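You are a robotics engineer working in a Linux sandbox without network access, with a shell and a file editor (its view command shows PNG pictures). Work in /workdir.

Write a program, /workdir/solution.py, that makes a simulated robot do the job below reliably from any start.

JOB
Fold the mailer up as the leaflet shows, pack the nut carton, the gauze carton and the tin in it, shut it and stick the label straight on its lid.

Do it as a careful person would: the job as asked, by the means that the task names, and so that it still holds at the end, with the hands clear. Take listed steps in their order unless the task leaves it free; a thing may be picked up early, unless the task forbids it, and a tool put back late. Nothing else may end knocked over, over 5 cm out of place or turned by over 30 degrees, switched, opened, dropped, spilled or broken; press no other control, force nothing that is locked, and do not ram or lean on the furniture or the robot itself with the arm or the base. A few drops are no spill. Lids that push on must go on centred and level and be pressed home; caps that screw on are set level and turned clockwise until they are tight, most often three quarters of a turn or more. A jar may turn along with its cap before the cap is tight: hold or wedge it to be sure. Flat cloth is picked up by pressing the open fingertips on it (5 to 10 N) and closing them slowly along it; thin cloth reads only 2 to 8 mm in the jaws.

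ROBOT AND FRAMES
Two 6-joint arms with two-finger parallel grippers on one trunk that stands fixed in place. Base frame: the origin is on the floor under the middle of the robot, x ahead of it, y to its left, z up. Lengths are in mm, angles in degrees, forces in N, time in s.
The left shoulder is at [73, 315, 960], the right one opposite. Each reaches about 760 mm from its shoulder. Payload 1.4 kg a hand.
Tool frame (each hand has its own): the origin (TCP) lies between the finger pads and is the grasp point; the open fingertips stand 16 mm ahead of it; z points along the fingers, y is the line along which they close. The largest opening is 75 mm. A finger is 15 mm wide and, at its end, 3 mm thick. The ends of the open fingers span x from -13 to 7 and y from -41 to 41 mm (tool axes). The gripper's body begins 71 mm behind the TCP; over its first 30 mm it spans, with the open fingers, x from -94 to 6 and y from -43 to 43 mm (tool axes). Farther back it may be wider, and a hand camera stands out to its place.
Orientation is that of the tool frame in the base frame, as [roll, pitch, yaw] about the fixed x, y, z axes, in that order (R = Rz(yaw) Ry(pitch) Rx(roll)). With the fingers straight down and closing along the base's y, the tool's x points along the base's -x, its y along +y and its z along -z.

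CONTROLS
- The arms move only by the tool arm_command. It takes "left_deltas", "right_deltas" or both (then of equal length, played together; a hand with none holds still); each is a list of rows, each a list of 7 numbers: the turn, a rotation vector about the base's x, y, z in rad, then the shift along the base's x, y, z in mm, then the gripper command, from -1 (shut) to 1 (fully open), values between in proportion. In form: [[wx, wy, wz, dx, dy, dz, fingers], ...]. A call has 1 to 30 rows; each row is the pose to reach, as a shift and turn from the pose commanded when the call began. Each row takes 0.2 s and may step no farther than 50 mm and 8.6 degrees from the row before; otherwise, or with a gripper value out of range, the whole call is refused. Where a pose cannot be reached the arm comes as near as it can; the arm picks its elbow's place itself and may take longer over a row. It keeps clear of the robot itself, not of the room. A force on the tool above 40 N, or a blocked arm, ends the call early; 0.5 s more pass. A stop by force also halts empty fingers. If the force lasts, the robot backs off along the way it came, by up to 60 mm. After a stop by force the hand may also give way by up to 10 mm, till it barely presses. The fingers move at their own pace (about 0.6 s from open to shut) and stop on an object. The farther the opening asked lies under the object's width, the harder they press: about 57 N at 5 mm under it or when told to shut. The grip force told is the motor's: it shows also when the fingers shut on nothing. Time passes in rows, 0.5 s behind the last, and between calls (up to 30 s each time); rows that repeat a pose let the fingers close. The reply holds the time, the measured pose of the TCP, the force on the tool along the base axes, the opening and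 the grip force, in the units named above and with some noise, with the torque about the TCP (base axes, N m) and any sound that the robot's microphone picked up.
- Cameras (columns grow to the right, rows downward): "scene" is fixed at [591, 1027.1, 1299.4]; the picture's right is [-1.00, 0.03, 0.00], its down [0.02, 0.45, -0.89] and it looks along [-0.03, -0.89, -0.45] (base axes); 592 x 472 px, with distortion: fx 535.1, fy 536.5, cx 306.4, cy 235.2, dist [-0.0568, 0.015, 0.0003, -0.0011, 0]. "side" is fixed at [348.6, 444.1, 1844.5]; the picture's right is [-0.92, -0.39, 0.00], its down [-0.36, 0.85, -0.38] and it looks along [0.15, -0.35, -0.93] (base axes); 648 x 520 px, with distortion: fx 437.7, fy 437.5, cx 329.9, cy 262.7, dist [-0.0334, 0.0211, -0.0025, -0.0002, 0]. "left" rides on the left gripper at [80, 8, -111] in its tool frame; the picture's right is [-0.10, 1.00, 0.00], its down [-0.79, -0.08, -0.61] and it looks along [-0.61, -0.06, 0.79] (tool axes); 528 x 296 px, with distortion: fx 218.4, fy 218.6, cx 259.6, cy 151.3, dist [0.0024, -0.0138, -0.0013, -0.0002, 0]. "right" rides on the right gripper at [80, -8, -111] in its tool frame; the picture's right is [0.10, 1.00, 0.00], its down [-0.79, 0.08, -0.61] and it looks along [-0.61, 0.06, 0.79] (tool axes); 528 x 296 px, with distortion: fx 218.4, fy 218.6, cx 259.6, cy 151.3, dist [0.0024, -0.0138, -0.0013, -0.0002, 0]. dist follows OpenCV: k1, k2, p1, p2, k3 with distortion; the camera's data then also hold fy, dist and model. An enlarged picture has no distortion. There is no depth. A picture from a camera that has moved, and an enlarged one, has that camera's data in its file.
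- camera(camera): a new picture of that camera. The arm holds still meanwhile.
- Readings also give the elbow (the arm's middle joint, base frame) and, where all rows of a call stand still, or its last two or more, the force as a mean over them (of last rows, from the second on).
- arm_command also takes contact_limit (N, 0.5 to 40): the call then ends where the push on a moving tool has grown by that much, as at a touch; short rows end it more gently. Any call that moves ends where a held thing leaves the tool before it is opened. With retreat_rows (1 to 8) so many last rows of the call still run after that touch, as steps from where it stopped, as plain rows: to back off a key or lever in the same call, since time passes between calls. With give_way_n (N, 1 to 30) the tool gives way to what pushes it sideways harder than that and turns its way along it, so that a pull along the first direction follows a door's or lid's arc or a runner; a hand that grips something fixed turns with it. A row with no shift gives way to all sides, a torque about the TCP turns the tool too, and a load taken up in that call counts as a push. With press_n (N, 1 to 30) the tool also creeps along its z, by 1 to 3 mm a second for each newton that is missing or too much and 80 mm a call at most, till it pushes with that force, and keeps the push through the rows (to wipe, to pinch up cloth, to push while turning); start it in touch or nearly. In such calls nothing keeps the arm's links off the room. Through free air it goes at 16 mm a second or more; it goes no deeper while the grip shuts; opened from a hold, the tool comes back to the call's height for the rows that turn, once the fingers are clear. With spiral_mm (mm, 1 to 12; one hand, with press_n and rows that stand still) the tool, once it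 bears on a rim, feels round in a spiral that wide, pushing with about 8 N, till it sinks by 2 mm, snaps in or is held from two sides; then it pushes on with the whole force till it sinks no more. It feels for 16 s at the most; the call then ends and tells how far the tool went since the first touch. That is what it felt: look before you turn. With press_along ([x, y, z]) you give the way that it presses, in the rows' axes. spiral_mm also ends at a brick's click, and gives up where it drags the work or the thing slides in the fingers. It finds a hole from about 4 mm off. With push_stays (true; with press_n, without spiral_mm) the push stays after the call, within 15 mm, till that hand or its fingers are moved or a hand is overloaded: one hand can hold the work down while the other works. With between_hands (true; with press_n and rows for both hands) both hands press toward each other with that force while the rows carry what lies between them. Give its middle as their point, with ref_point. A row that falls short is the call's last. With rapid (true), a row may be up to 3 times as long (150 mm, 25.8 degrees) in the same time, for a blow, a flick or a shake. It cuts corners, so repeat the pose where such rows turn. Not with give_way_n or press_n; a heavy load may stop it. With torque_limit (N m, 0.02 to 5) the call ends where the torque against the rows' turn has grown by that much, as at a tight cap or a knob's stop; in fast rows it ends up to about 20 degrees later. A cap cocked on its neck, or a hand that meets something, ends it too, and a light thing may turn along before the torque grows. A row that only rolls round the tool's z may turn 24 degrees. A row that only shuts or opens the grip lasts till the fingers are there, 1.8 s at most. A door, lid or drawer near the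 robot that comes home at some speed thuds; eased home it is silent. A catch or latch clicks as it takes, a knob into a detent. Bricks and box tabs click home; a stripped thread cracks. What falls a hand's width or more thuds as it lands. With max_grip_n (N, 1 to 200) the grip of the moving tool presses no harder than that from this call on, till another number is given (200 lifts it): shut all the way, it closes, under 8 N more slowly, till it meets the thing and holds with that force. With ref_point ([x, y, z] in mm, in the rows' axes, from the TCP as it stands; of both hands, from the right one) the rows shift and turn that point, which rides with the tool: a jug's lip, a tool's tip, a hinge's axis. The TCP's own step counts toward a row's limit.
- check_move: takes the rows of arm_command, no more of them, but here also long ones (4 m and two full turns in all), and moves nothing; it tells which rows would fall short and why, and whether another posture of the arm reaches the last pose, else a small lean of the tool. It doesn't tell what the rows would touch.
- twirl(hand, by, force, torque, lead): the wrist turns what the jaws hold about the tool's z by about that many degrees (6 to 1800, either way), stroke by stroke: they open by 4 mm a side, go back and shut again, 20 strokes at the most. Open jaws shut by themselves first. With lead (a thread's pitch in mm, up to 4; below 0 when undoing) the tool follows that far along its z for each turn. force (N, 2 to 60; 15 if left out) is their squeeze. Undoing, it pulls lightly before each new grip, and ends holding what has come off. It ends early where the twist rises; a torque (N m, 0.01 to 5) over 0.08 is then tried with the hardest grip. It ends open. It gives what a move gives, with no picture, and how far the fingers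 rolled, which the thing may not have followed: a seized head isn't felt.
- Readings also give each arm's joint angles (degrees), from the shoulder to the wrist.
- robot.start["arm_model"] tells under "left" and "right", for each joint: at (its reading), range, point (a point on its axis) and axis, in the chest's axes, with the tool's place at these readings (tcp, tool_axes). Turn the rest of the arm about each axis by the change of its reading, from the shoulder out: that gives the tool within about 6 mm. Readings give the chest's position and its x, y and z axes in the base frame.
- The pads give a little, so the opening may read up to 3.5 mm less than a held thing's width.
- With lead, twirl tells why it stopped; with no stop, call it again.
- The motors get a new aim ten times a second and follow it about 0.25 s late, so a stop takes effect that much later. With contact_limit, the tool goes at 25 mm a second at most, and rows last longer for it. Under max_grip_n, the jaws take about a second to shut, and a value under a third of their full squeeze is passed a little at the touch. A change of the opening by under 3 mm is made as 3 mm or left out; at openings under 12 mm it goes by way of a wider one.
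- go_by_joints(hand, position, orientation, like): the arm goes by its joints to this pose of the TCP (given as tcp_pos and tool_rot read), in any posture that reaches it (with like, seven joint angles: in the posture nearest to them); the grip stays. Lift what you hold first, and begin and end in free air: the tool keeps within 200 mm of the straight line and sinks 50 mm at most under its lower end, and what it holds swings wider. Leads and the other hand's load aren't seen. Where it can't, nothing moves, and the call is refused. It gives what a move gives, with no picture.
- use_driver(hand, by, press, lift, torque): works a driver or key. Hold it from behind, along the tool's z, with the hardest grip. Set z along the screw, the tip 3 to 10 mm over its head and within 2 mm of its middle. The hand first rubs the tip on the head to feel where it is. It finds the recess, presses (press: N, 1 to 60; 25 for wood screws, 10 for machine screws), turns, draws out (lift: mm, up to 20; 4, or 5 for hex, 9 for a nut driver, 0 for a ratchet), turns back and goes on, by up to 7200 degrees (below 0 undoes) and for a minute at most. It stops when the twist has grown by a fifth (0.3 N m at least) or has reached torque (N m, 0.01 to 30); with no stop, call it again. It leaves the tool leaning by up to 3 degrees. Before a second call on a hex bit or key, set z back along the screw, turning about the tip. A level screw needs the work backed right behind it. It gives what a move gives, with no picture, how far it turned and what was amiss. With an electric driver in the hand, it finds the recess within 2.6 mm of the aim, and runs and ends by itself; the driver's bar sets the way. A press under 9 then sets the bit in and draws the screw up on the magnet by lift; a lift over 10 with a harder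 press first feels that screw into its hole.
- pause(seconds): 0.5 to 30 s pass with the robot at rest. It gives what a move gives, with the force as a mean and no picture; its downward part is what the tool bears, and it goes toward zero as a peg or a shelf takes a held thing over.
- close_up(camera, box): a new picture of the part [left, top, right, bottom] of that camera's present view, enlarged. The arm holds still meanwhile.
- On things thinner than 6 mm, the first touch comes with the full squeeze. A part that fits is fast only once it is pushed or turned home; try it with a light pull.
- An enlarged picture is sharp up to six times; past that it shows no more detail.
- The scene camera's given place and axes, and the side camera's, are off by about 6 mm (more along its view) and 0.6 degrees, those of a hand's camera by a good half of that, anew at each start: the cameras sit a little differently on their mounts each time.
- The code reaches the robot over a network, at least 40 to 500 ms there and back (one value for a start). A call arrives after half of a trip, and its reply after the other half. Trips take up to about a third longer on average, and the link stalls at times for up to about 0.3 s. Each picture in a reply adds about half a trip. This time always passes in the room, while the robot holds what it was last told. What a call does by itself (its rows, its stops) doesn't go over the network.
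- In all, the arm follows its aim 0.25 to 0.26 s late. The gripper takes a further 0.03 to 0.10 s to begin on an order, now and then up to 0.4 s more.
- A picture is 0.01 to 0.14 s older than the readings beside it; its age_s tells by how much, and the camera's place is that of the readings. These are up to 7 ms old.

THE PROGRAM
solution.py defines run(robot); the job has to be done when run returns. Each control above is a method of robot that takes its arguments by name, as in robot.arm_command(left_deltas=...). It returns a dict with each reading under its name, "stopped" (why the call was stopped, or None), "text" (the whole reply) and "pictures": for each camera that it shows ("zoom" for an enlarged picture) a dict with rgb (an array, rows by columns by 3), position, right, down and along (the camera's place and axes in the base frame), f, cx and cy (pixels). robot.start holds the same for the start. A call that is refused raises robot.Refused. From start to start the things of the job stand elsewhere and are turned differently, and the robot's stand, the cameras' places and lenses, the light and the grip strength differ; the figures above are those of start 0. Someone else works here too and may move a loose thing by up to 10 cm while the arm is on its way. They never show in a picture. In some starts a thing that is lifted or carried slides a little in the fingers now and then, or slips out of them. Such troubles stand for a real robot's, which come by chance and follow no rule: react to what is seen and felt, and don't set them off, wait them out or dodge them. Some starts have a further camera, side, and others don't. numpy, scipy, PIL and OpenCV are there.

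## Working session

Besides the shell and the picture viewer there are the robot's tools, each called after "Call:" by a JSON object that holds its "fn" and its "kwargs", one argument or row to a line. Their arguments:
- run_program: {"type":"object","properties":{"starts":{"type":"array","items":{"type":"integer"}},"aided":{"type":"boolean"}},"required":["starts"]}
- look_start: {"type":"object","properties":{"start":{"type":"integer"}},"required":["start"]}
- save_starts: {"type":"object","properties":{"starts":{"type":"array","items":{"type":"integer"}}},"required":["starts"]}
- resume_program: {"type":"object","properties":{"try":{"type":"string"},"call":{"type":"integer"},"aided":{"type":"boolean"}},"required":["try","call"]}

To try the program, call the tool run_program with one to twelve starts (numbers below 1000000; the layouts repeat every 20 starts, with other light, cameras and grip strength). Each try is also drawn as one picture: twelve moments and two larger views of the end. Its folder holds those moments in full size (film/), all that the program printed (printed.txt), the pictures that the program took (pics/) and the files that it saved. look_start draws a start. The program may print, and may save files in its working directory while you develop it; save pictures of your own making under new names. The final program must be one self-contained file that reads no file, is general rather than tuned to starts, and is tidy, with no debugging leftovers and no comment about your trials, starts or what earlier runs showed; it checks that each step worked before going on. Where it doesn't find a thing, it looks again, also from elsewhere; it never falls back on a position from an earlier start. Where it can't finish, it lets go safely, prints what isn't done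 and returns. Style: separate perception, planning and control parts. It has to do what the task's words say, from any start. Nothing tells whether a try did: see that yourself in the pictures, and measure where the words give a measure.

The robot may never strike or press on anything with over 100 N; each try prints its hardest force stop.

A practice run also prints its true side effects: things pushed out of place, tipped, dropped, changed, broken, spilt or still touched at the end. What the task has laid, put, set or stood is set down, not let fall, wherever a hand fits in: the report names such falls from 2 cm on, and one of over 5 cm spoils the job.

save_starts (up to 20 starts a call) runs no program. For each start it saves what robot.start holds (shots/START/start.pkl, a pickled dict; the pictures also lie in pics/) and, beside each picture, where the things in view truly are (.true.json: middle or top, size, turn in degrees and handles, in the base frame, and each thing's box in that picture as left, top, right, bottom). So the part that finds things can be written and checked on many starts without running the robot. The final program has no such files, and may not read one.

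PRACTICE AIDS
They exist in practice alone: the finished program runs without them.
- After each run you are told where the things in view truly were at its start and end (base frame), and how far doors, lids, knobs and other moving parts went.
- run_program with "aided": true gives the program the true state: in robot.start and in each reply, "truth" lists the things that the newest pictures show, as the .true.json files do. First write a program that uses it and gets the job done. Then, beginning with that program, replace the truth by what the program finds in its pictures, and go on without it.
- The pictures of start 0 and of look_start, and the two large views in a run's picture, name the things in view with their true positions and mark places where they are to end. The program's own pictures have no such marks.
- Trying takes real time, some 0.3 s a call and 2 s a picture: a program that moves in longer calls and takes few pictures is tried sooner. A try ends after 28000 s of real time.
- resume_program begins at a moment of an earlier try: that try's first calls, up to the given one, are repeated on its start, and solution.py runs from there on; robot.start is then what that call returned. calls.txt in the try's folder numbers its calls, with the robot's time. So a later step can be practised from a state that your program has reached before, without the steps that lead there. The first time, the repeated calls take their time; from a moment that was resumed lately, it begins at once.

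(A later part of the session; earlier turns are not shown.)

View /workdir/runs/099_start151/film.png

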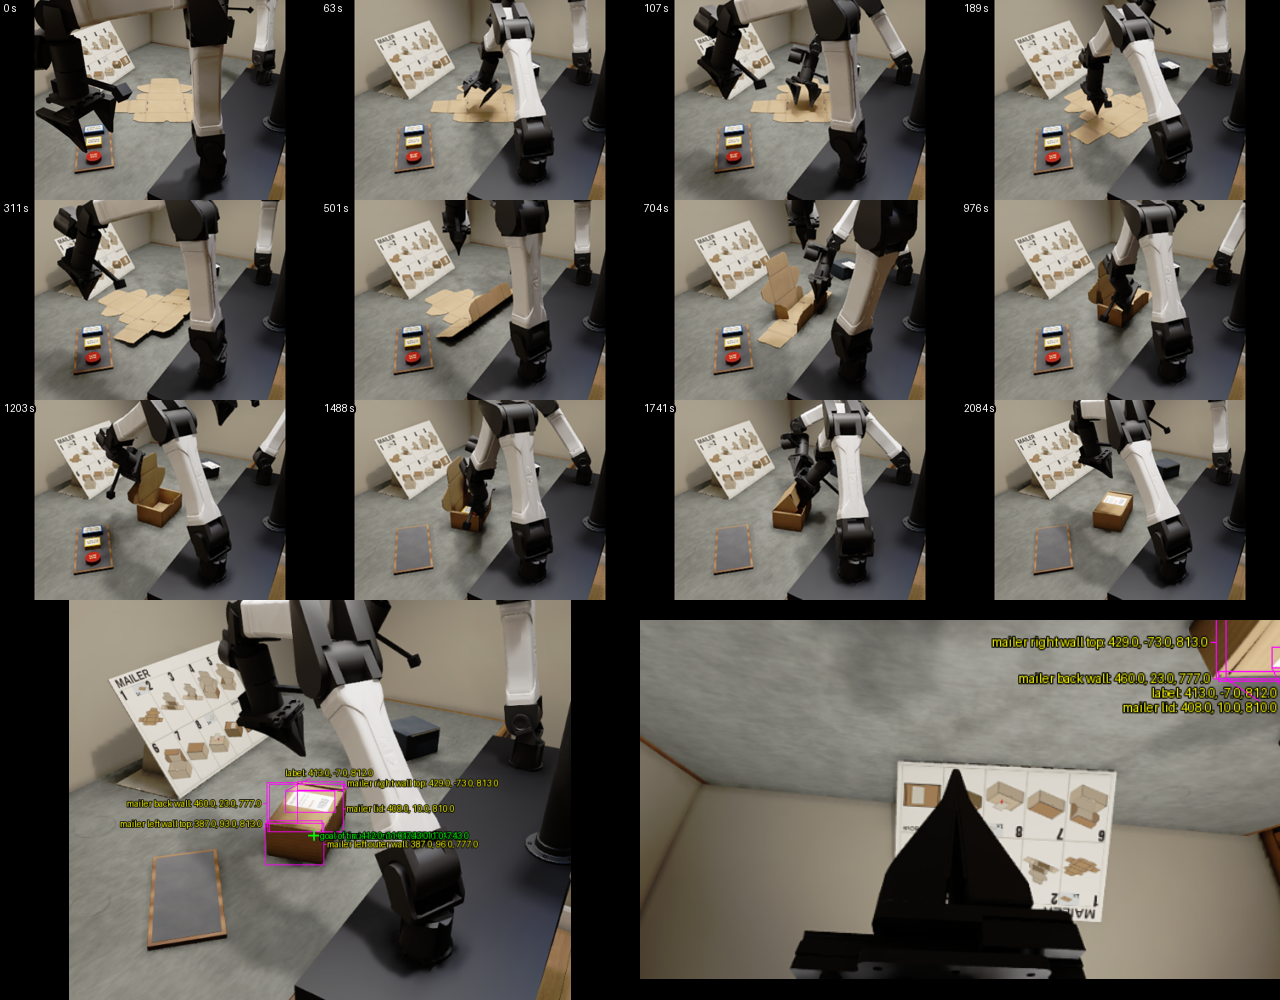

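View /workdir/runs/099_start148/film.png

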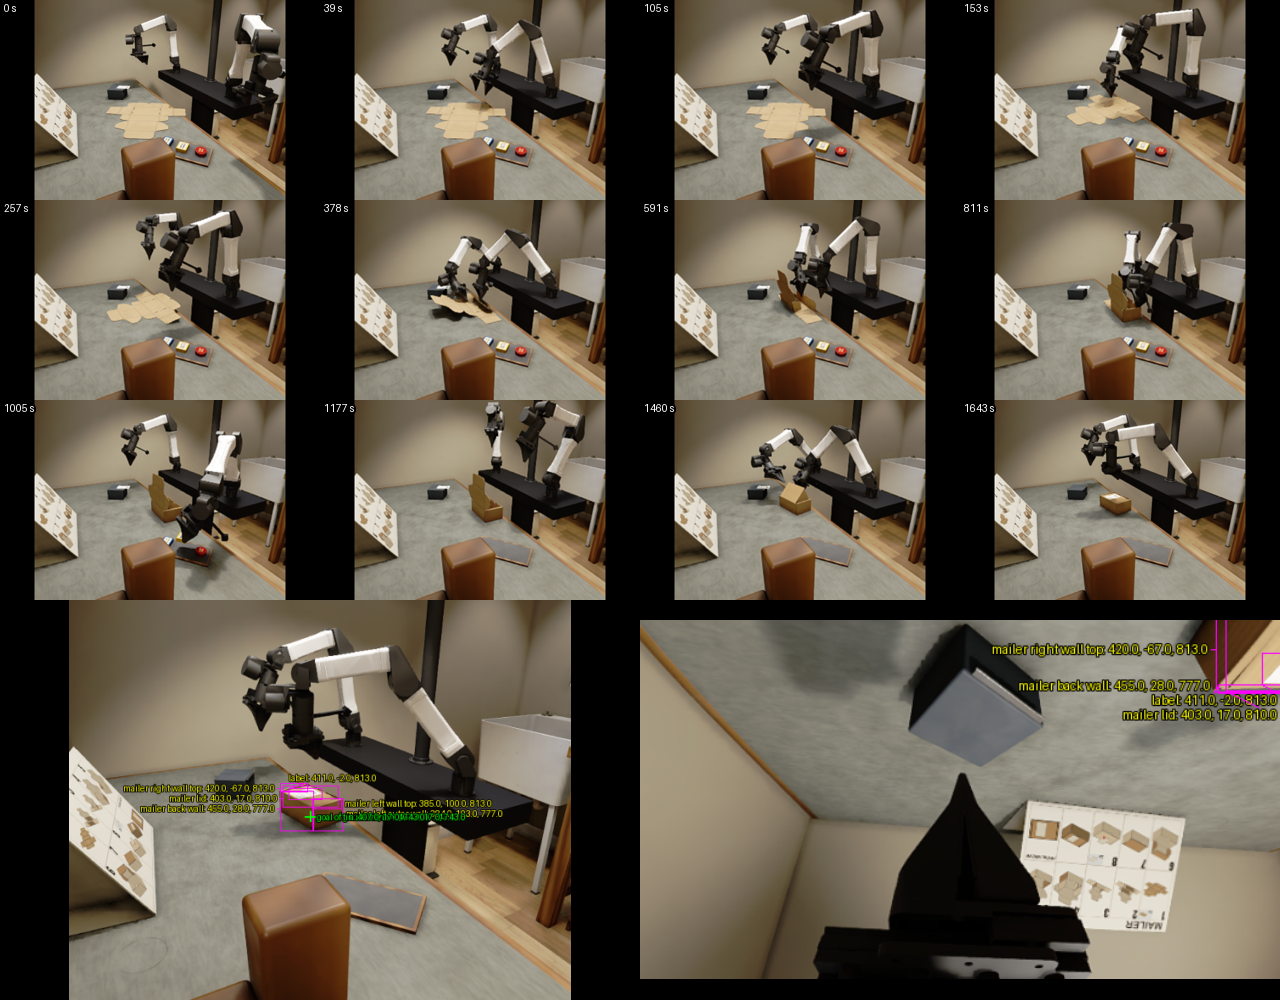

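```bash
cd /workdir && head -5 runs/099_start148/calls.txt | cut -c1-220; tail -12 runs/099_start148/calls.txt | cut -c1-220; ls runs/099_start148/pics | tail -12; ls runs/099_start148/pics | wc -l; echo; grep -il "slip\|left the tool\|leaves" runs/099_start*/calls.txt; grep -n "^def \|^class " src/job.py | cut -c1-120
```

```text
1 3.8 s arm_command
2 3.9 s camera
3 4.0 s camera
4 6.2 s arm_command
5 6.2 s camera
692 1621.9 s arm_command
693 1623.7 s arm_command
694 1626.2 s arm_command
695 1631.7 s arm_command
696 1634.7 s arm_command
697 1634.7 s close_up
698 1634.8 s close_up
699 1634.9 s close_up
700 1635.0 s close_up
701 1638.6 s arm_command
702 1643.0 s arm_command
703 1643.1 s close_up
751_left.json
751_left.png
757_zoom.json
757_zoom.png
758_zoom.json
758_zoom.png
759_zoom.json
759_zoom.png
760_zoom.json
760_zoom.png
763_zoom.json
763_zoom.png
438

23:class Hands:
471:class Job(Hands):
775:def run(robot):
```

```bash
cd /workdir && cmp solution.py runs/099_start148/solution.py && echo same; grep -n -i "truth\|open(\|pickle\|imwrite\|\.save\|trial\|debug\|earlier run\|start [0-9]\|TODO\|print(" solution.py | cut -c1-160; awk '{ if (length($0)>140) n++ } END {print n+0, "long lines"}' solution.py; python3 -m pyflakes solution.py 2>&1 | head
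```

```text
same
1169:        todo, onward = [(0.0, tuple(-i for i in first), None)], {}
1171:            total, node, towards = heappop(todo)
1177:                        heappush(todo, (total + length * cost[near], near, node))
1306:        todo = sorted((cost, next(order), 0, i, [], False) for i, (cost, _) in enumerate(turns))
1308:        while todo and passed < 1500:
1309:            cost, _, stage, i, goals, known = heappop(todo)
1316:                    heappush(todo, (cost + turns[k][0] + (angles[k] / 25) ** 2 - 1, next(order), stage + 1, k, goals, False))
1322:                    heappush(todo, (cost, next(order), stage, i, goals + more, True))
1908:            aims = {h: todo[done:] or todo[-1:] * bool(stopped) for h, todo in steps.items()}
1909:            for h, todo in steps.items():
1910:                self.aimed[h], self.gap[h], self.heading[h] = todo[:max(1, done - (h in short))][-1]
2457:        todo, moves, reason = list(attempts), 0, ''
2459:            if not todo:
2461:            attempt = todo.pop(0)
2469:                    todo.insert(0, attempt)
2741:                print(f'Stopped: {failure}. Not done:', ', '.join(s.__name__.replace('_', ' ') for s in self.STEPS[number:]))
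0 long lines
python3.13: No module named pyflakes
```

```bash
cd /workdir && python3 - <<'E'
import glob, os
from PIL import Image, ImageDraw
W,H=400,300
sheet=Image.new('RGB',(W*4,H*3))
for k,s in enumerate(range(143,155)):
    fs=sorted(glob.glob(f'runs/099_start{s}/pics/*_zoom.png'), key=lambda p:int(os.path.basename(p).split('_')[0]))
    im=Image.open(fs[-1]).convert('RGB'); im.thumbnail((W,H))
    sheet.paste(im,((k%4)*W,(k//4)*H))
    ImageDraw.Draw(sheet).text(((k%4)*W+4,(k//4)*H+4),f'{s} {os.path.basename(fs[-1])}',fill=(255,255,0))
sheet.save('/tmp/ends99.png')
E
sed -n '/^class Job/,$p' src/job.py | cut -c1-170
```

```text
class Job(Hands):
    """The steps of the job, each checked and, if need be, repeated."""

    def __init__(self, rig):
        super().__init__(rig)
        self.table_edge, self.board, self.home = None, None, None

    def until(self, done, what, *attempts, ready=None):
        """Make attempts, with a look after each, until the step is done. One that is called off because the mailer
        has been moved is made anew."""
        todo, moves, reason = list(attempts), 0, ''
        while not done():
            if not todo:
                raise Failed(what + reason)
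            attempt = todo.pop(0)
            try:
                if ready:
                    ready()
                attempt()
            except Failed as failure:
                self.trace(f'FAILED {failure}', 'left')
                reason, moves = f' ({failure})', moves + isinstance(failure, Moved)
                if isinstance(failure, Moved) and moves < 3:
                    todo.insert(0, attempt)
                for hand in sorted(HANDS, key=lambda h: h in self.holding):
                    with suppress(Failed):
                        self.release(hand, 50)
            self.world.may_have_slid(3, 2)
            self.look()

    def past(self, name, angle):
        return lambda: self.world.folds[name] >= angle

    def survey(self):
        rig, world, views = self.rig, self.world, []
        for pair in zip(SURVEY, SURVEY[::-1]):
            rig.move({hand: [Goal(link_frames(hand, s)[6], 0) for s in np.linspace(joints_for(hand, rig.goal[hand]), q, 5)]
                      for hand, q in zip(HANDS, pair)}, speed=45, turn=8, dwell=3)
            views += [rig.picture(hand) for hand in HANDS]
        views += [rig.picture(camera) for camera in rig.cameras if camera not in HANDS]
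        if not survey_blank(world, views):
            raise Failed('the flat mailer is not to be seen')
        self.map_table(views)
        middle = np.clip(world.ground[:3, 3], (390, -60, 0), (440, 60, TABLE))
        tips = []
        for hand in HANDS:
            rig.goal[hand] = rig.tool(hand)
        for hand, hover in product(HANDS, HOVERS):
            with suppress(Failed):
                self.travel(hand, self.plan(hand, hovering(hand, middle, *hover))[0])
                if hover[2] == 60:
                    gap = hover[-1] / 2 + 15
                    tips.append(rig.picture(hand, apply(rig.tool(hand), [(6, -gap, -5), (6, gap, 45)])))
                    world.observe_fingertips(tips[-1])
                views.append(rig.picture(hand))
                world.observe(views[-1:])
        world.observe(views, 4, afresh=True)
        for view in tips:
            world.observe_fingertips(view)
        self.map_table(views[:2 * len(SURVEY)])
        return views, tips

    def map_table(self, views):
        views = [self.world.adopt(view) for view in views if view.camera in HANDS]
        colours = mosaic(views, TABLE)
        self.table_edge, leaflet = find_table_edge(colours, self.world.ground), find_leaflet(colours)
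        if leaflet is not None:
            self.planner.avoid('leaflet', leaflet)
        for name in *ITEMS, 'label':
            if not self.spot(name, views):
                self.search(name)
        gauze, tin, nut = (self.found[name][:3, 3] for name in ITEMS)
        across = np.degrees(np.arctan2(*(tin - nut)[1::-1])) + 90
        self.board = flat_frame(*gauze[:2], across)
        self.planner.avoid('board', apply(self.board, LADEN_BOARD))

    def spot(self, name, views, share=1.0, place=(480, 0), reach=570):
        """Note where these views show a thing. Returns whether they do."""
        plane = flat_frame(*place, -90)
        on_board = self.board is None or all(np.abs(apply(inverse(self.board), plane[:3, 3]))[:2] < (60, 120))
        plane[2, 3] = LABEL_LEVEL if name == 'label' else TABLE + max(BOARD * on_board, CARD * within_walls(self.world, plane))
        pose = find_thing(views, name, plane, reach, share)
        if pose is not None:
            self.found[name] = pose
            if name == 'label':
                self.planner.avoid('feeder', apply(pose, FEEDER))
        return pose is not None

    def search(self, name):
        """Look for a thing all over the table, until it shows beyond doubt; else take the best match."""
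        views = []
        for hand, joints in product(HANDS, SURVEY):
            with suppress(Failed):
                self.park(OTHER[hand])
                self.travel(hand, Goal(link_frames(hand, np.add(joints, (-12, 0, 0, 0, 0, 0)))[6], 0))
                views.append(self.rig.picture(hand))
                if self.spot(name, views[-1:], 2):
                    return
        if not views or not self.spot(name, views):
            raise Failed(f'the {name} is not to be seen')

    def locate(self, hand, name):
        """A thing's pose, from a close look."""
        for dip in (62, 72, 54) * 2:
            last = self.found[name][:3, 3]
            if not self.spot(name, [self.peer(hand, last, dip, 250, 100)], 1, last[:2], 130):
                if dip == 72:
                    self.search(name)
            elif np.linalg.norm(self.found[name][:2, 3] - last[:2]) < 30:
                return self.found[name]
        raise Failed(f'the {name} cannot be made out')

    def shows(self, name, spot, within, share=1.0):
        """Whether a thing shows this near a spot of the mailer; as light may glare, from two sides."""
        plane = self.world.ground @ frame(p=spot[2] * UP)
        for hand, dip in ('left', 68), ('right', 78):
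            pose = find_thing([self.peer(hand, plane[:3, 3], dip, 340 - spot[2], 110)], name, plane, 90, share)
            self.trace(f'shows {name} {pose is not None and (apply(inverse(plane), pose[:3, 3])[:2], round(yaw_of(inverse(plane) @ pose)))}', hand)
            if pose is not None and all(np.abs(apply(inverse(plane), pose[:3, 3]) - spot)[:2] < within):
                return True
        return False

    def near(self, place, mm, degrees):
        return lambda: all(np.less(apart(self.world.ground, flat_frame(*place)), (mm, degrees)))

    def drag_home(self):
        way = self.planner.way_home(self.home, self.table_edge)
        parts = int(np.ceil((len(way) - 1) / 7))
        self.drag(way[:1 + int(np.ceil((len(way) - 1) / parts))], self.table_edge)

    def carry(self, hand, place, *later):
        """Grip the front wall, so that the mailer can go through the later states, and carry it to a place, if one is given."""
        upright = dict(tilt=0, front=88)
        there = upright if place is None else dict(upright, place=tuple(place))
        self.grasp(hand, 'front', [upright, there] + [{**there, **state} for state in later])
        if place is not None:
            self.shift(hand, flat_frame(*place))

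    def free_hands(self):
        if self.holding:
            for hand in list(self.holding):
                self.release(hand)
            self.look()

    def bring(self, place, mm=16, degrees=7):
        """Bring the mailer back to this place if it has strayed from it."""
        def move(which):
            if self.world.folds['front'] < 40:
                return self.drag_home()
            hand = sorted(HANDS, key=lambda h: -SIDE[h] * (self.world.ground[1, 3] + place[1] + 60))[which]
            self.carry(hand, place)
            self.release(hand)
        self.until(self.near(place, mm, degrees), 'the mailer does not come into reach',
                   *(partial(move, i) for i in (0, 0, 1, 0)))

    def centre_blank(self):
        self.home = self.planner.home()
        self.until(self.near(self.home, 40, 20), 'the flat mailer does not come into reach', *[self.drag_home] * 12)
        with suppress(Failed):
            self.bring(self.home, 8, 3)
        if not self.near(self.home, 8, 3)():
            self.home = self.world.place

    def raise_long_walls(self):
        until = partial(self.until, ready=partial(self.bring, self.home, 20, 9))
        until(self.past('back', 3.5), 'the front edge does not lift',
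              *(partial(self.pry, 'left', force, 33) for force in (8, 9, 10)))
        until(self.past('front', 25), 'the front wall is not caught', *[partial(self.take, 'left')] * 4)
        until(self.past('front', 82), 'the front wall does not stay up',
              *(partial(self.sweep, 'left', 'front', *how) for how in ((150, 4), (156, 6), (162, 8))))
        until(self.past('back', 68), 'the back wall does not stay up',
              *(partial(self.sweep, 'left', 'back', angle, 0) for angle in (148, 150, 146)))

    def fold_in(self, hand, name, angle, ready):
        self.until(self.past(name, 80 if 'wing' in name else 72), f'the {name} does not stay folded',
                   *(partial(self.turn, hand, name, angle + more) for more in (0, 4, 8, 8)), ready=ready)

    def keep_wall(self, hand, wall, place, *later):
        """See to it that this hand grips a wall, with the mailer near this place."""
        def gripped():
            return self.holding.get(hand) == wall and self.rig.opening(hand) > 1

        def front(first):
            if not first:
                self.bring(place, 30, 10)
            self.carry(hand, None if self.near(place, 16, 7)() else place, *later)

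        def back(first):
            upright = [dict(tilt=0, back=89)]
            if first:
                self.bring(place, 30, 10)
            else:
                stroke = partial(grasping, hand=hand, wall=wall, states=upright)
                self.bring(self.planner.gripping_place(hand, stroke, place), 9, 3)
            self.grasp(hand, wall, upright)
        self.until(gripped, f'the {wall} wall is not gripped',
                   *(partial(front if wall == 'front' else back, not i) for i in range(4)), ready=self.free_hands)

    def build_side(self, hand, tag, place):
        """The back wall is held while its ear is folded, unless the other side already braces it."""
        def fold_ears():
            self.fold_in(hand, 'back_ear' + tag, 153, front if self.world.locked else back)
            self.fold_in(hand, 'front_ear' + tag, 151, front)
            front()

        def stand_flap_up():
            self.until(self.past('outer' + tag, 30), 'the side flap does not rise',
                       *[partial(self.raise_flap, hand, tag)] * 4, ready=fold_ears)
            back()

        front = partial(self.keep_wall, OTHER[hand], 'front', place, dict(roll=-14 * ACROSS[tag]))
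        back = partial(self.keep_wall, OTHER[hand], 'back', place)
        self.until(lambda: 'outer' + tag in self.world.locked, 'the side wall does not click home',
                   *[partial(self.roll, hand, tag)] * 4, ready=stand_flap_up)

    def build_left_side(self):
        self.build_side('left', 'L', self.home)
        self.world.lock('tilt', 0, 0.5)
        self.free_hands()

    def build_right_side(self):
        y = np.clip(self.planner.solids['feeder'][:, 1].max() + 335, self.home[1], self.home[1] + 120)
        self.build_side('right', 'R', (HOME[0], y, -92))
        for wall in 'front', 'back':
            self.world.lock(wall, 89, 2)
        self.free_hands()

    def pack_item(self, name):
        """An item that falls from the fingers or misses its berth is taken up again, also from inside the mailer."""
        def attempt(hand):
            pose = self.locate(hand, name)
            self.bring(self.planner.packing_place(hand, name, pose))
            self.pack(hand, name, pose)

        try:
            self.until(lambda: name in self.set_down and self.shows(name, (*BERTHS[name], CARD), 7, 0.4),
                       f'the {name} is not packed',
                       *(partial(attempt, hand) for hand in ('left', 'left', 'left', 'right', 'left')))
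        except Failed:
            if not self.shows(name, (0, 0, CARD), (66, 48)):
                raise

    def pack_items(self):
        for name in ITEMS:
            self.pack_item(name)

    def fold_wings(self):
        for hand, name in ('right', 'wingR'), ('left', 'wingL'):
            self.fold_in(hand, name, 150, partial(self.keep_wall, OTHER[hand], 'front', BOX_PLACE))
        self.free_hands()

    def steady_box(self):
        if 'right' not in self.holding:
            if self.world.folds['lid'] < 20:
                self.bring(BOX_PLACE)
            lids = [dict(lid=a) for a in (0, 45, 88)]
            self.hold('right', self.plan('right', pressing(self.world, 'right', 81, 20, 74, 0, 11, 35, lids))[:3])

    def shut_lid(self):
        until = partial(self.until, ready=self.steady_box)
        until(self.past('tuck', 38), 'the tuck flap does not stay folded', *[partial(self.crease_flap, 'left')] * 3)
        until(self.past('lid', 35), 'the lid does not stay bent', *[partial(self.bend_lid, 'left')] * 3)
        for tag in ACROSS:
            self.world.lock('wing' + tag, 90, 1)
        until(self.past('lid', 64), 'the tuck flap does not go in', *[partial(self.tuck_in, 'left')] * 4)
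        self.world.lock('tuck', 90, 1)
        presses = [partial(self.press_lid, 'right', force) for force in (6, 9, 13, 13, 13)]
        with suppress(Failed):
            self.until(self.past('lid', 89), 'the lid is not quite level', *presses[:2])
        self.until(self.past('lid', 81), 'the lid does not stay shut', *presses[2:])

    def stick_label(self):
        def attempt():
            if not labelled():
                loose[:] = 4, 32, -24
                if 'right' not in self.rig.laden:
                    self.peel('right', self.locate('right', 'label'))
                self.lay('right')
                self.look()
            while loose:
                self.press('left', LABEL_SPOT + (0, loose[-1], -1), 36, 8)
                loose.pop()

        def labelled():
            return self.label_grip is not None and not self.rig.laden and self.shows('peeled label', LABEL_SPOT, 40)

        loose = []
        self.until(lambda: not loose and labelled(), 'the label is not on the lid', *[attempt] * 4)

    STEPS = (survey, centre_blank, raise_long_walls, build_left_side, build_right_side, pack_items, fold_wings, shut_lid,
             stick_label)

    def work(self):
        for number, step in enumerate(self.STEPS):
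            try:
                step(self)
            except (Failed, self.rig.robot.Refused) as failure:
                print(f'Stopped: {failure}. Not done:', ', '.join(s.__name__.replace('_', ' ') for s in self.STEPS[number:]))
                for hand in HANDS:
                    with suppress(Failed, self.rig.robot.Refused):
                        self.release(hand)
                return


def run(robot):
    Job(Rig(robot, World())).work()
```

View /tmp/ends99.png

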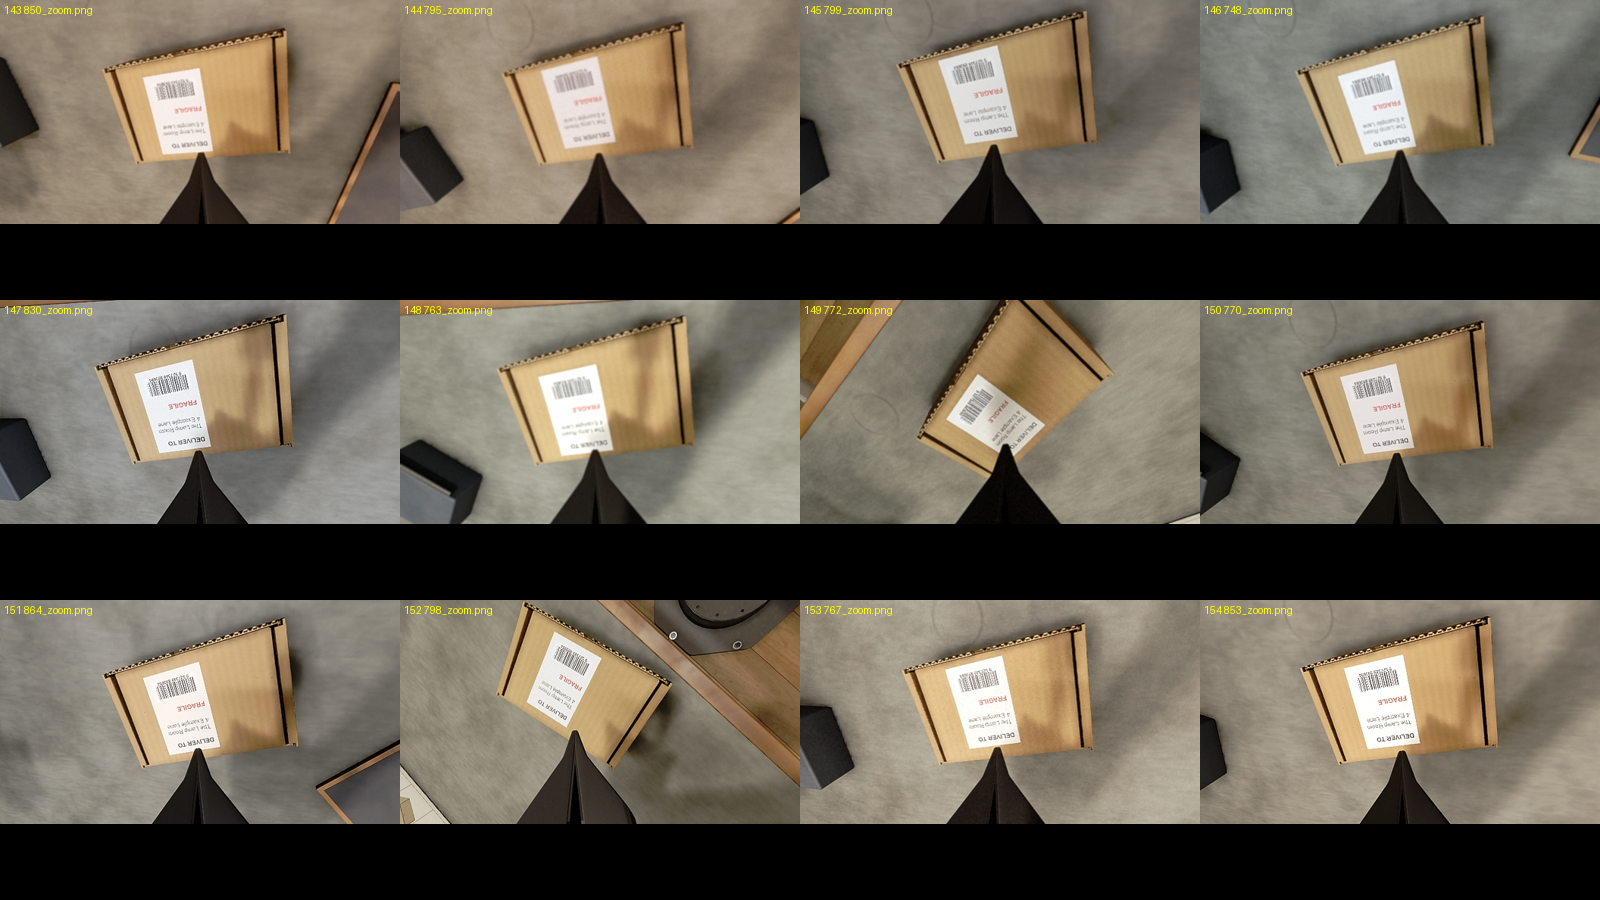

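```bash
cd /workdir && sed -n '/    def peer/,/^    def [a-z_]*(self.*/p' src/job.py | cut -c1-170; sed -n '/    def pack(self/,/^    def peel/p' src/job.py | cut -c1-170 | head -90; cat runs/099_start148/pics/763_zoom.json | cut -c1-600
```

```text
    def peer(self, hand, spot, dip, distance, reach):
        """An enlarged picture of what lies round a spot, from the hand's camera."""
        bearing = np.degrees(np.arctan2(*(spot - BASE[hand])[1::-1]))
        self.travel(hand, self.plan(hand, viewing(hand, spot, bearing, dip, distance, range(-120, 121, 40)))[0])
        return self.rig.picture(hand, spot + block(-reach, reach, -reach, reach, 0, 20))

    def doubt(self, name, pose):
    def pack(self, hand, name, pose):
        """Carry an item from this pose into the mailer; if that fails, back again."""
        rig, width = self.rig, ITEMS[name][0]
        work = self.plan(hand, packing(self.world, name, pose))
        check = partial(self.check_grip, hand, name, width, work[3].gap)
        self.travel(hand, work[0])
        aside = frame(p=(0, self.confirm_thing(hand, name, pose), 0))
        for goal in work[1:4]:
            goal.pose = goal.pose @ aside
        self.descend(hand, work[1:3])
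        self.set_down.discard(name)
        rig.grip(hand, 0, ITEM_GRIP)
        rig.laden.add(hand)
        try:
            check()
            rig.move({hand: [work[3].pose]}, speed=12)
            self.approach(hand, Goal(work[4].pose, 0))
            check()
            self.descend(hand, work[5:7])
            rig.move({hand: [goal.pose for goal in work[7:]]}, speed=4)
            check()
        except Failed:
            with suppress(Failed):
                if rig.grip(hand, 0, ITEM_GRIP) > width - 5 and apart(rig.goal[hand], work[2].pose)[0] > 5:
                    self.travel(hand, Goal(work[3].pose, 0))
                    self.descend(hand, work[1:3])
            rig.grip(hand, work[2].gap)
            raise
        finally:
            rig.laden.remove(hand)
            self.found[name] = flat_frame(*rig.tip(hand)[:2], 0)
        rig.grip(hand, work[-1].gap)
        self.set_down.add(name)
        rig.move({hand: [frame(p=24 * UP) @ work[-1].pose, work[4].pose]}, speed=8)

    def descend(self, hand, goals):
        rig = self.rig
        rig.move({hand: [goals[0].pose]}, speed=10)
        rig.settle(hand)
        rig.move({hand: [goals[1].pose]}, speed=4)
        if rig.tip(hand)[2] > apply(goals[1].pose, TIP)[2] + 8:
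            raise Failed('something is in the way')

    def crease_flap(self, hand):
        """Fold the tuck flap in the grip while the lid stands, and start the lid's crease with it."""
        rig = self.rig
        work = self.plan(hand, grasping(self.world, hand, 'tuck', [dict(lid=a, tuck=t) for a, t in FLAP_STATES]))
        self.approach(hand, work[0])
        rig.move({hand: work[1:2]}, speed=8)
        rig.settle(hand)
        rig.grip(hand, 0, 40)
        self.check_grip(hand, 'tuck flap')
        self.world.expect('tuck', 51, 6)
        self.world.expect('lid', 13, 6)
        rig.move({hand: work[2:8]}, speed=5, turn=4)
        rig.wait(10)
        rig.move({hand: work[8:]}, speed=5, turn=4)
        self.release(hand)

    def bend_lid(self, hand):
        now = self.world.folds['lid']
        angles = [now, *(a for a in (28, 40, 55, 70) if a > now + 5), 80, 64, 50]
        self.crease(hand, self.plan(hand, closing(self.world, hand, (15, 216), angles, 1.5)), 'lid')

    def tuck_in(self, hand):
        """One hand leads the tuck flap behind the front wall, and draws out as the other hand presses the lid down."""
        rig, world, other = self.rig, self.world, OTHER[hand]
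        work = self.plan(hand, tucking(world, hand))
        self.approach(hand, work[0])
        world.expect('lid', 44)
        world.expect('tuck', 120)
        rig.move({hand: work[1:]}, speed=5)
        rig.wait(10)
        self.trace('dipped', hand)
        self.holding = {hand: 'flap'}
        rig.move({other: [rig.tool(other), frame(p=(0, 15 * SIDE[other], 25)) @ rig.tool(other)]}, speed=8)
        press = self.plan(other, closing(world, other, (55 * SIDE[hand], 190), list(DRAWN_OUT), 2.5))
        self.travel(other, press[0])
        out = [Goal(work[-1].pose @ frame(p=-back * UP), 0, work[-1].push * max(0, 1 - back / 20)) for back in DRAWN_OUT.values()]
        for goals in zip(out[:1] + out, press[1:]):
            rig.move({hand: goals[:1], other: goals[1:]}, speed=3)
            self.trace('down', other)
        rig.move({hand: [out[-1].pose @ frame(p=-20 * UP)], other: press[-2:]}, speed=8)
        self.holding.clear()
        world.expect('lid', 84)
        world.expect('tuck', 94)

    def press_lid(self, hand, force):
        work = self.plan(hand, closing(self.world, hand, (0, 212), (min(self.world.folds['lid'], 82), 86, 90), force))
        self.approach(hand, work[0])
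{"position": [321.8, 77.8, 1058.5], "right": [0.0864, 0.9702, -0.2264], "down": [0.8241, 0.0581, 0.5635], "along": [0.5599, -0.2352, -0.7945], "f": 350.0, "cx": 255.8, "cy": 243.5, "age_s": 0.027}
```

```bash
cd /workdir && python3 - <<'E'
import glob, os, json, numpy as np
for s in range(143,155):
    rows=[]
    for p in sorted(glob.glob(f'runs/099_start{s}/pics/*_zoom.json'), key=lambda p:int(os.path.basename(p).split('_')[0])):
        j=json.load(open(p)); n=int(os.path.basename(p).split('_')[0])
        rows.append((n,np.array(j['position']),np.array(j['along']),j['f']))
    ns={r[0] for r in rows}
    out=[]
    for n,c,a,f in rows:
        if n-1 in ns or n+1 in ns or n<300: continue
        t=(765-c[2])/a[2]
        if not 0<t<520: continue
        q=c+t*a
        out.append(f"{n}{'B' if q[1]>190 else 'F' if q[1]<-200 else 'm'}{c[2]-740:.0f}")
    print(s,' '.join(out))
E
```

```text
143 542B223 594m321 597B221 624m321 626B226 657m319 784F296 798m391 850m324
144 459B225 489m316 492B223 524m316 527B224 579m318 731F299 746m402 795m324
145 459B218 489m314 491B220 522m314 525B221 554m313 719F300 735F299 752m396 799m321
146 437B214 469m309 471B218 499m310 501B216 533m310 677F296 693m411 748m317
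147 453B220 483m313 486B221 517m313 519B217 546B218 572B219 601m315 747F295 764m398 812m324 830m324
148 458B221 489m313 491B220 523m312 526B222 558m313 689F294 719m391 763m318
149 449B225 482m320 485B225 516m320 519B224 570m304 708F302 724m396 772m312
150 444B221 474m313 476B225 503m313 505B220 532B219 560m313 702F302 716m394 770m317
151 513B219 543m312 545B218 577m312 579B219 606m311 763F287 781F287 797m401 846m322 864m323
152 464B221 492m320 494B225 524m320 527B221 559m318 562m332 729F294 747m397 798m322
153 460B222 492m316 494B223 525m317 528B223 557m316 696F300 713m389 767m320
154 487B223 519m314 522B223 548B220 563B230 565B248 595m316 597B223 626m316 771F295 787F295 802m397 853m324
```

```bash
cd /workdir && python3 - <<'E'
import glob, os
from PIL import Image, ImageDraw
W,H=266,190
spans={147:(519,602),150:(505,561),154:(522,596)}
cells=[]
for s,(a,b) in spans.items():
    fs=[p for p in sorted(glob.glob(f'runs/099_start{s}/pics/*.png'), key=lambda p:int(os.path.basename(p).split('_')[0])) if a<=int(os.path.basename(p).split('_')[0])<b]
    ns={int(os.path.basename(p).split('_')[0]) for p in fs if 'zoom' in p}
    keep=[p for p in fs if p.endswith('left.png') or ('zoom' in p and not ({int(os.path.basename(p).split('_')[0])+d for d in (-1,1)} & ns))]
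    print(s,[os.path.basename(p) for p in keep])
    cells+= [(s,p) for p in keep if 'zoom' in p]
sheet=Image.new('RGB',(400*4,260*3))
for k,(s,p) in enumerate(cells[:12]):
    im=Image.open(p).convert('RGB'); im.thumbnail((400,260))
    sheet.paste(im,((k%4)*400,(k//4)*260))
    ImageDraw.Draw(sheet).text(((k%4)*400+4,(k//4)*260+4),f'{s} {os.path.basename(p)}',fill=(255,255,0))
sheet.save('/tmp/re99.png')
E
```

```text
147 ['519_zoom.png', '521_left.png', '546_zoom.png', '548_left.png', '572_zoom.png', '574_left.png', '585_left.png', '601_zoom.png']
150 ['505_zoom.png', '507_left.png', '532_zoom.png', '534_left.png', '542_left.png', '560_zoom.png']
154 ['522_zoom.png', '524_left.png', '548_zoom.png', '550_left.png', '563_zoom.png', '565_zoom.png', '568_left.png', '577_left.png', '595_zoom.png']
```

View /tmp/re99.png

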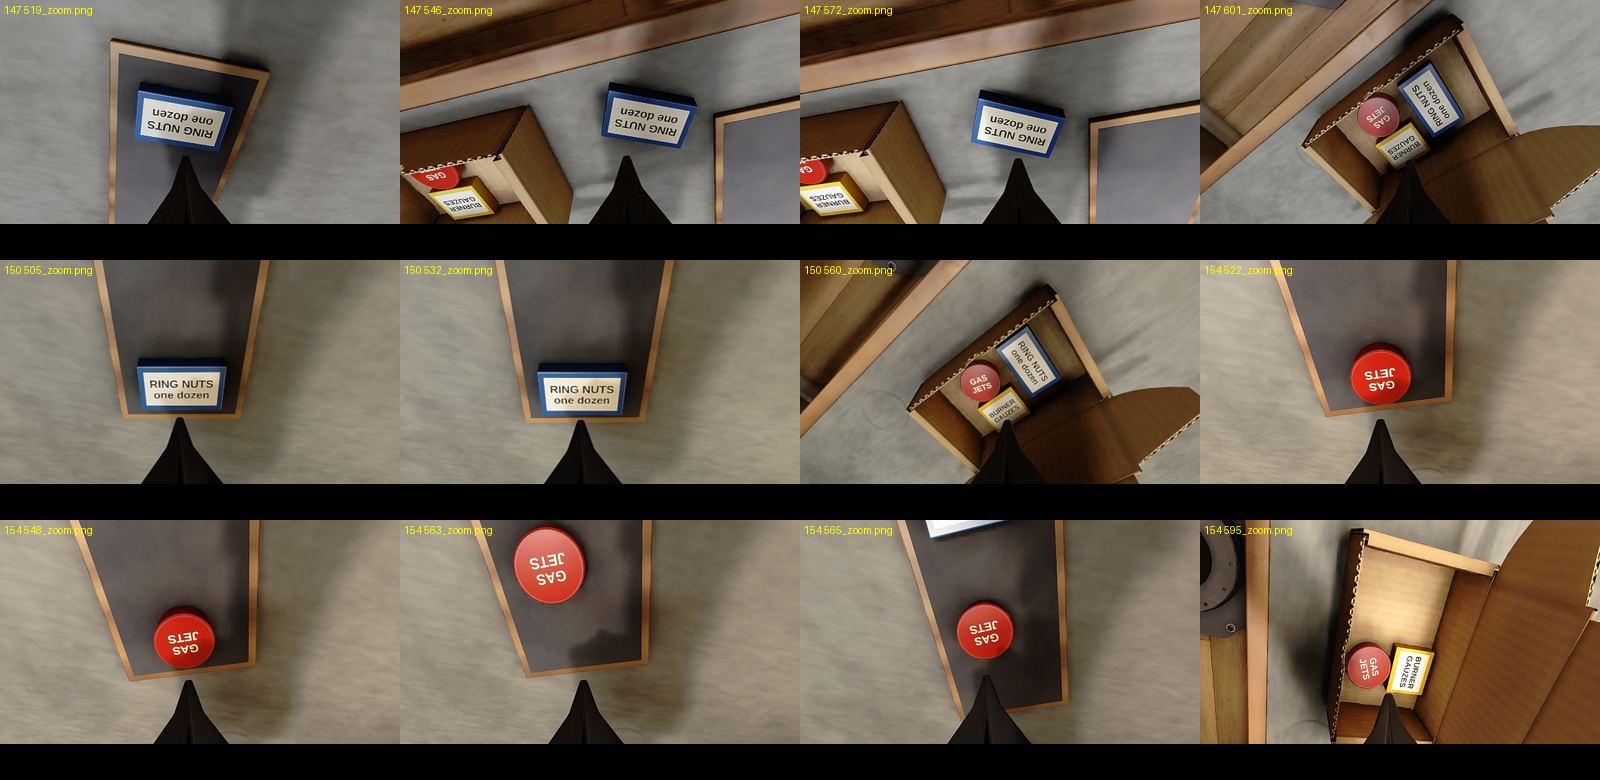

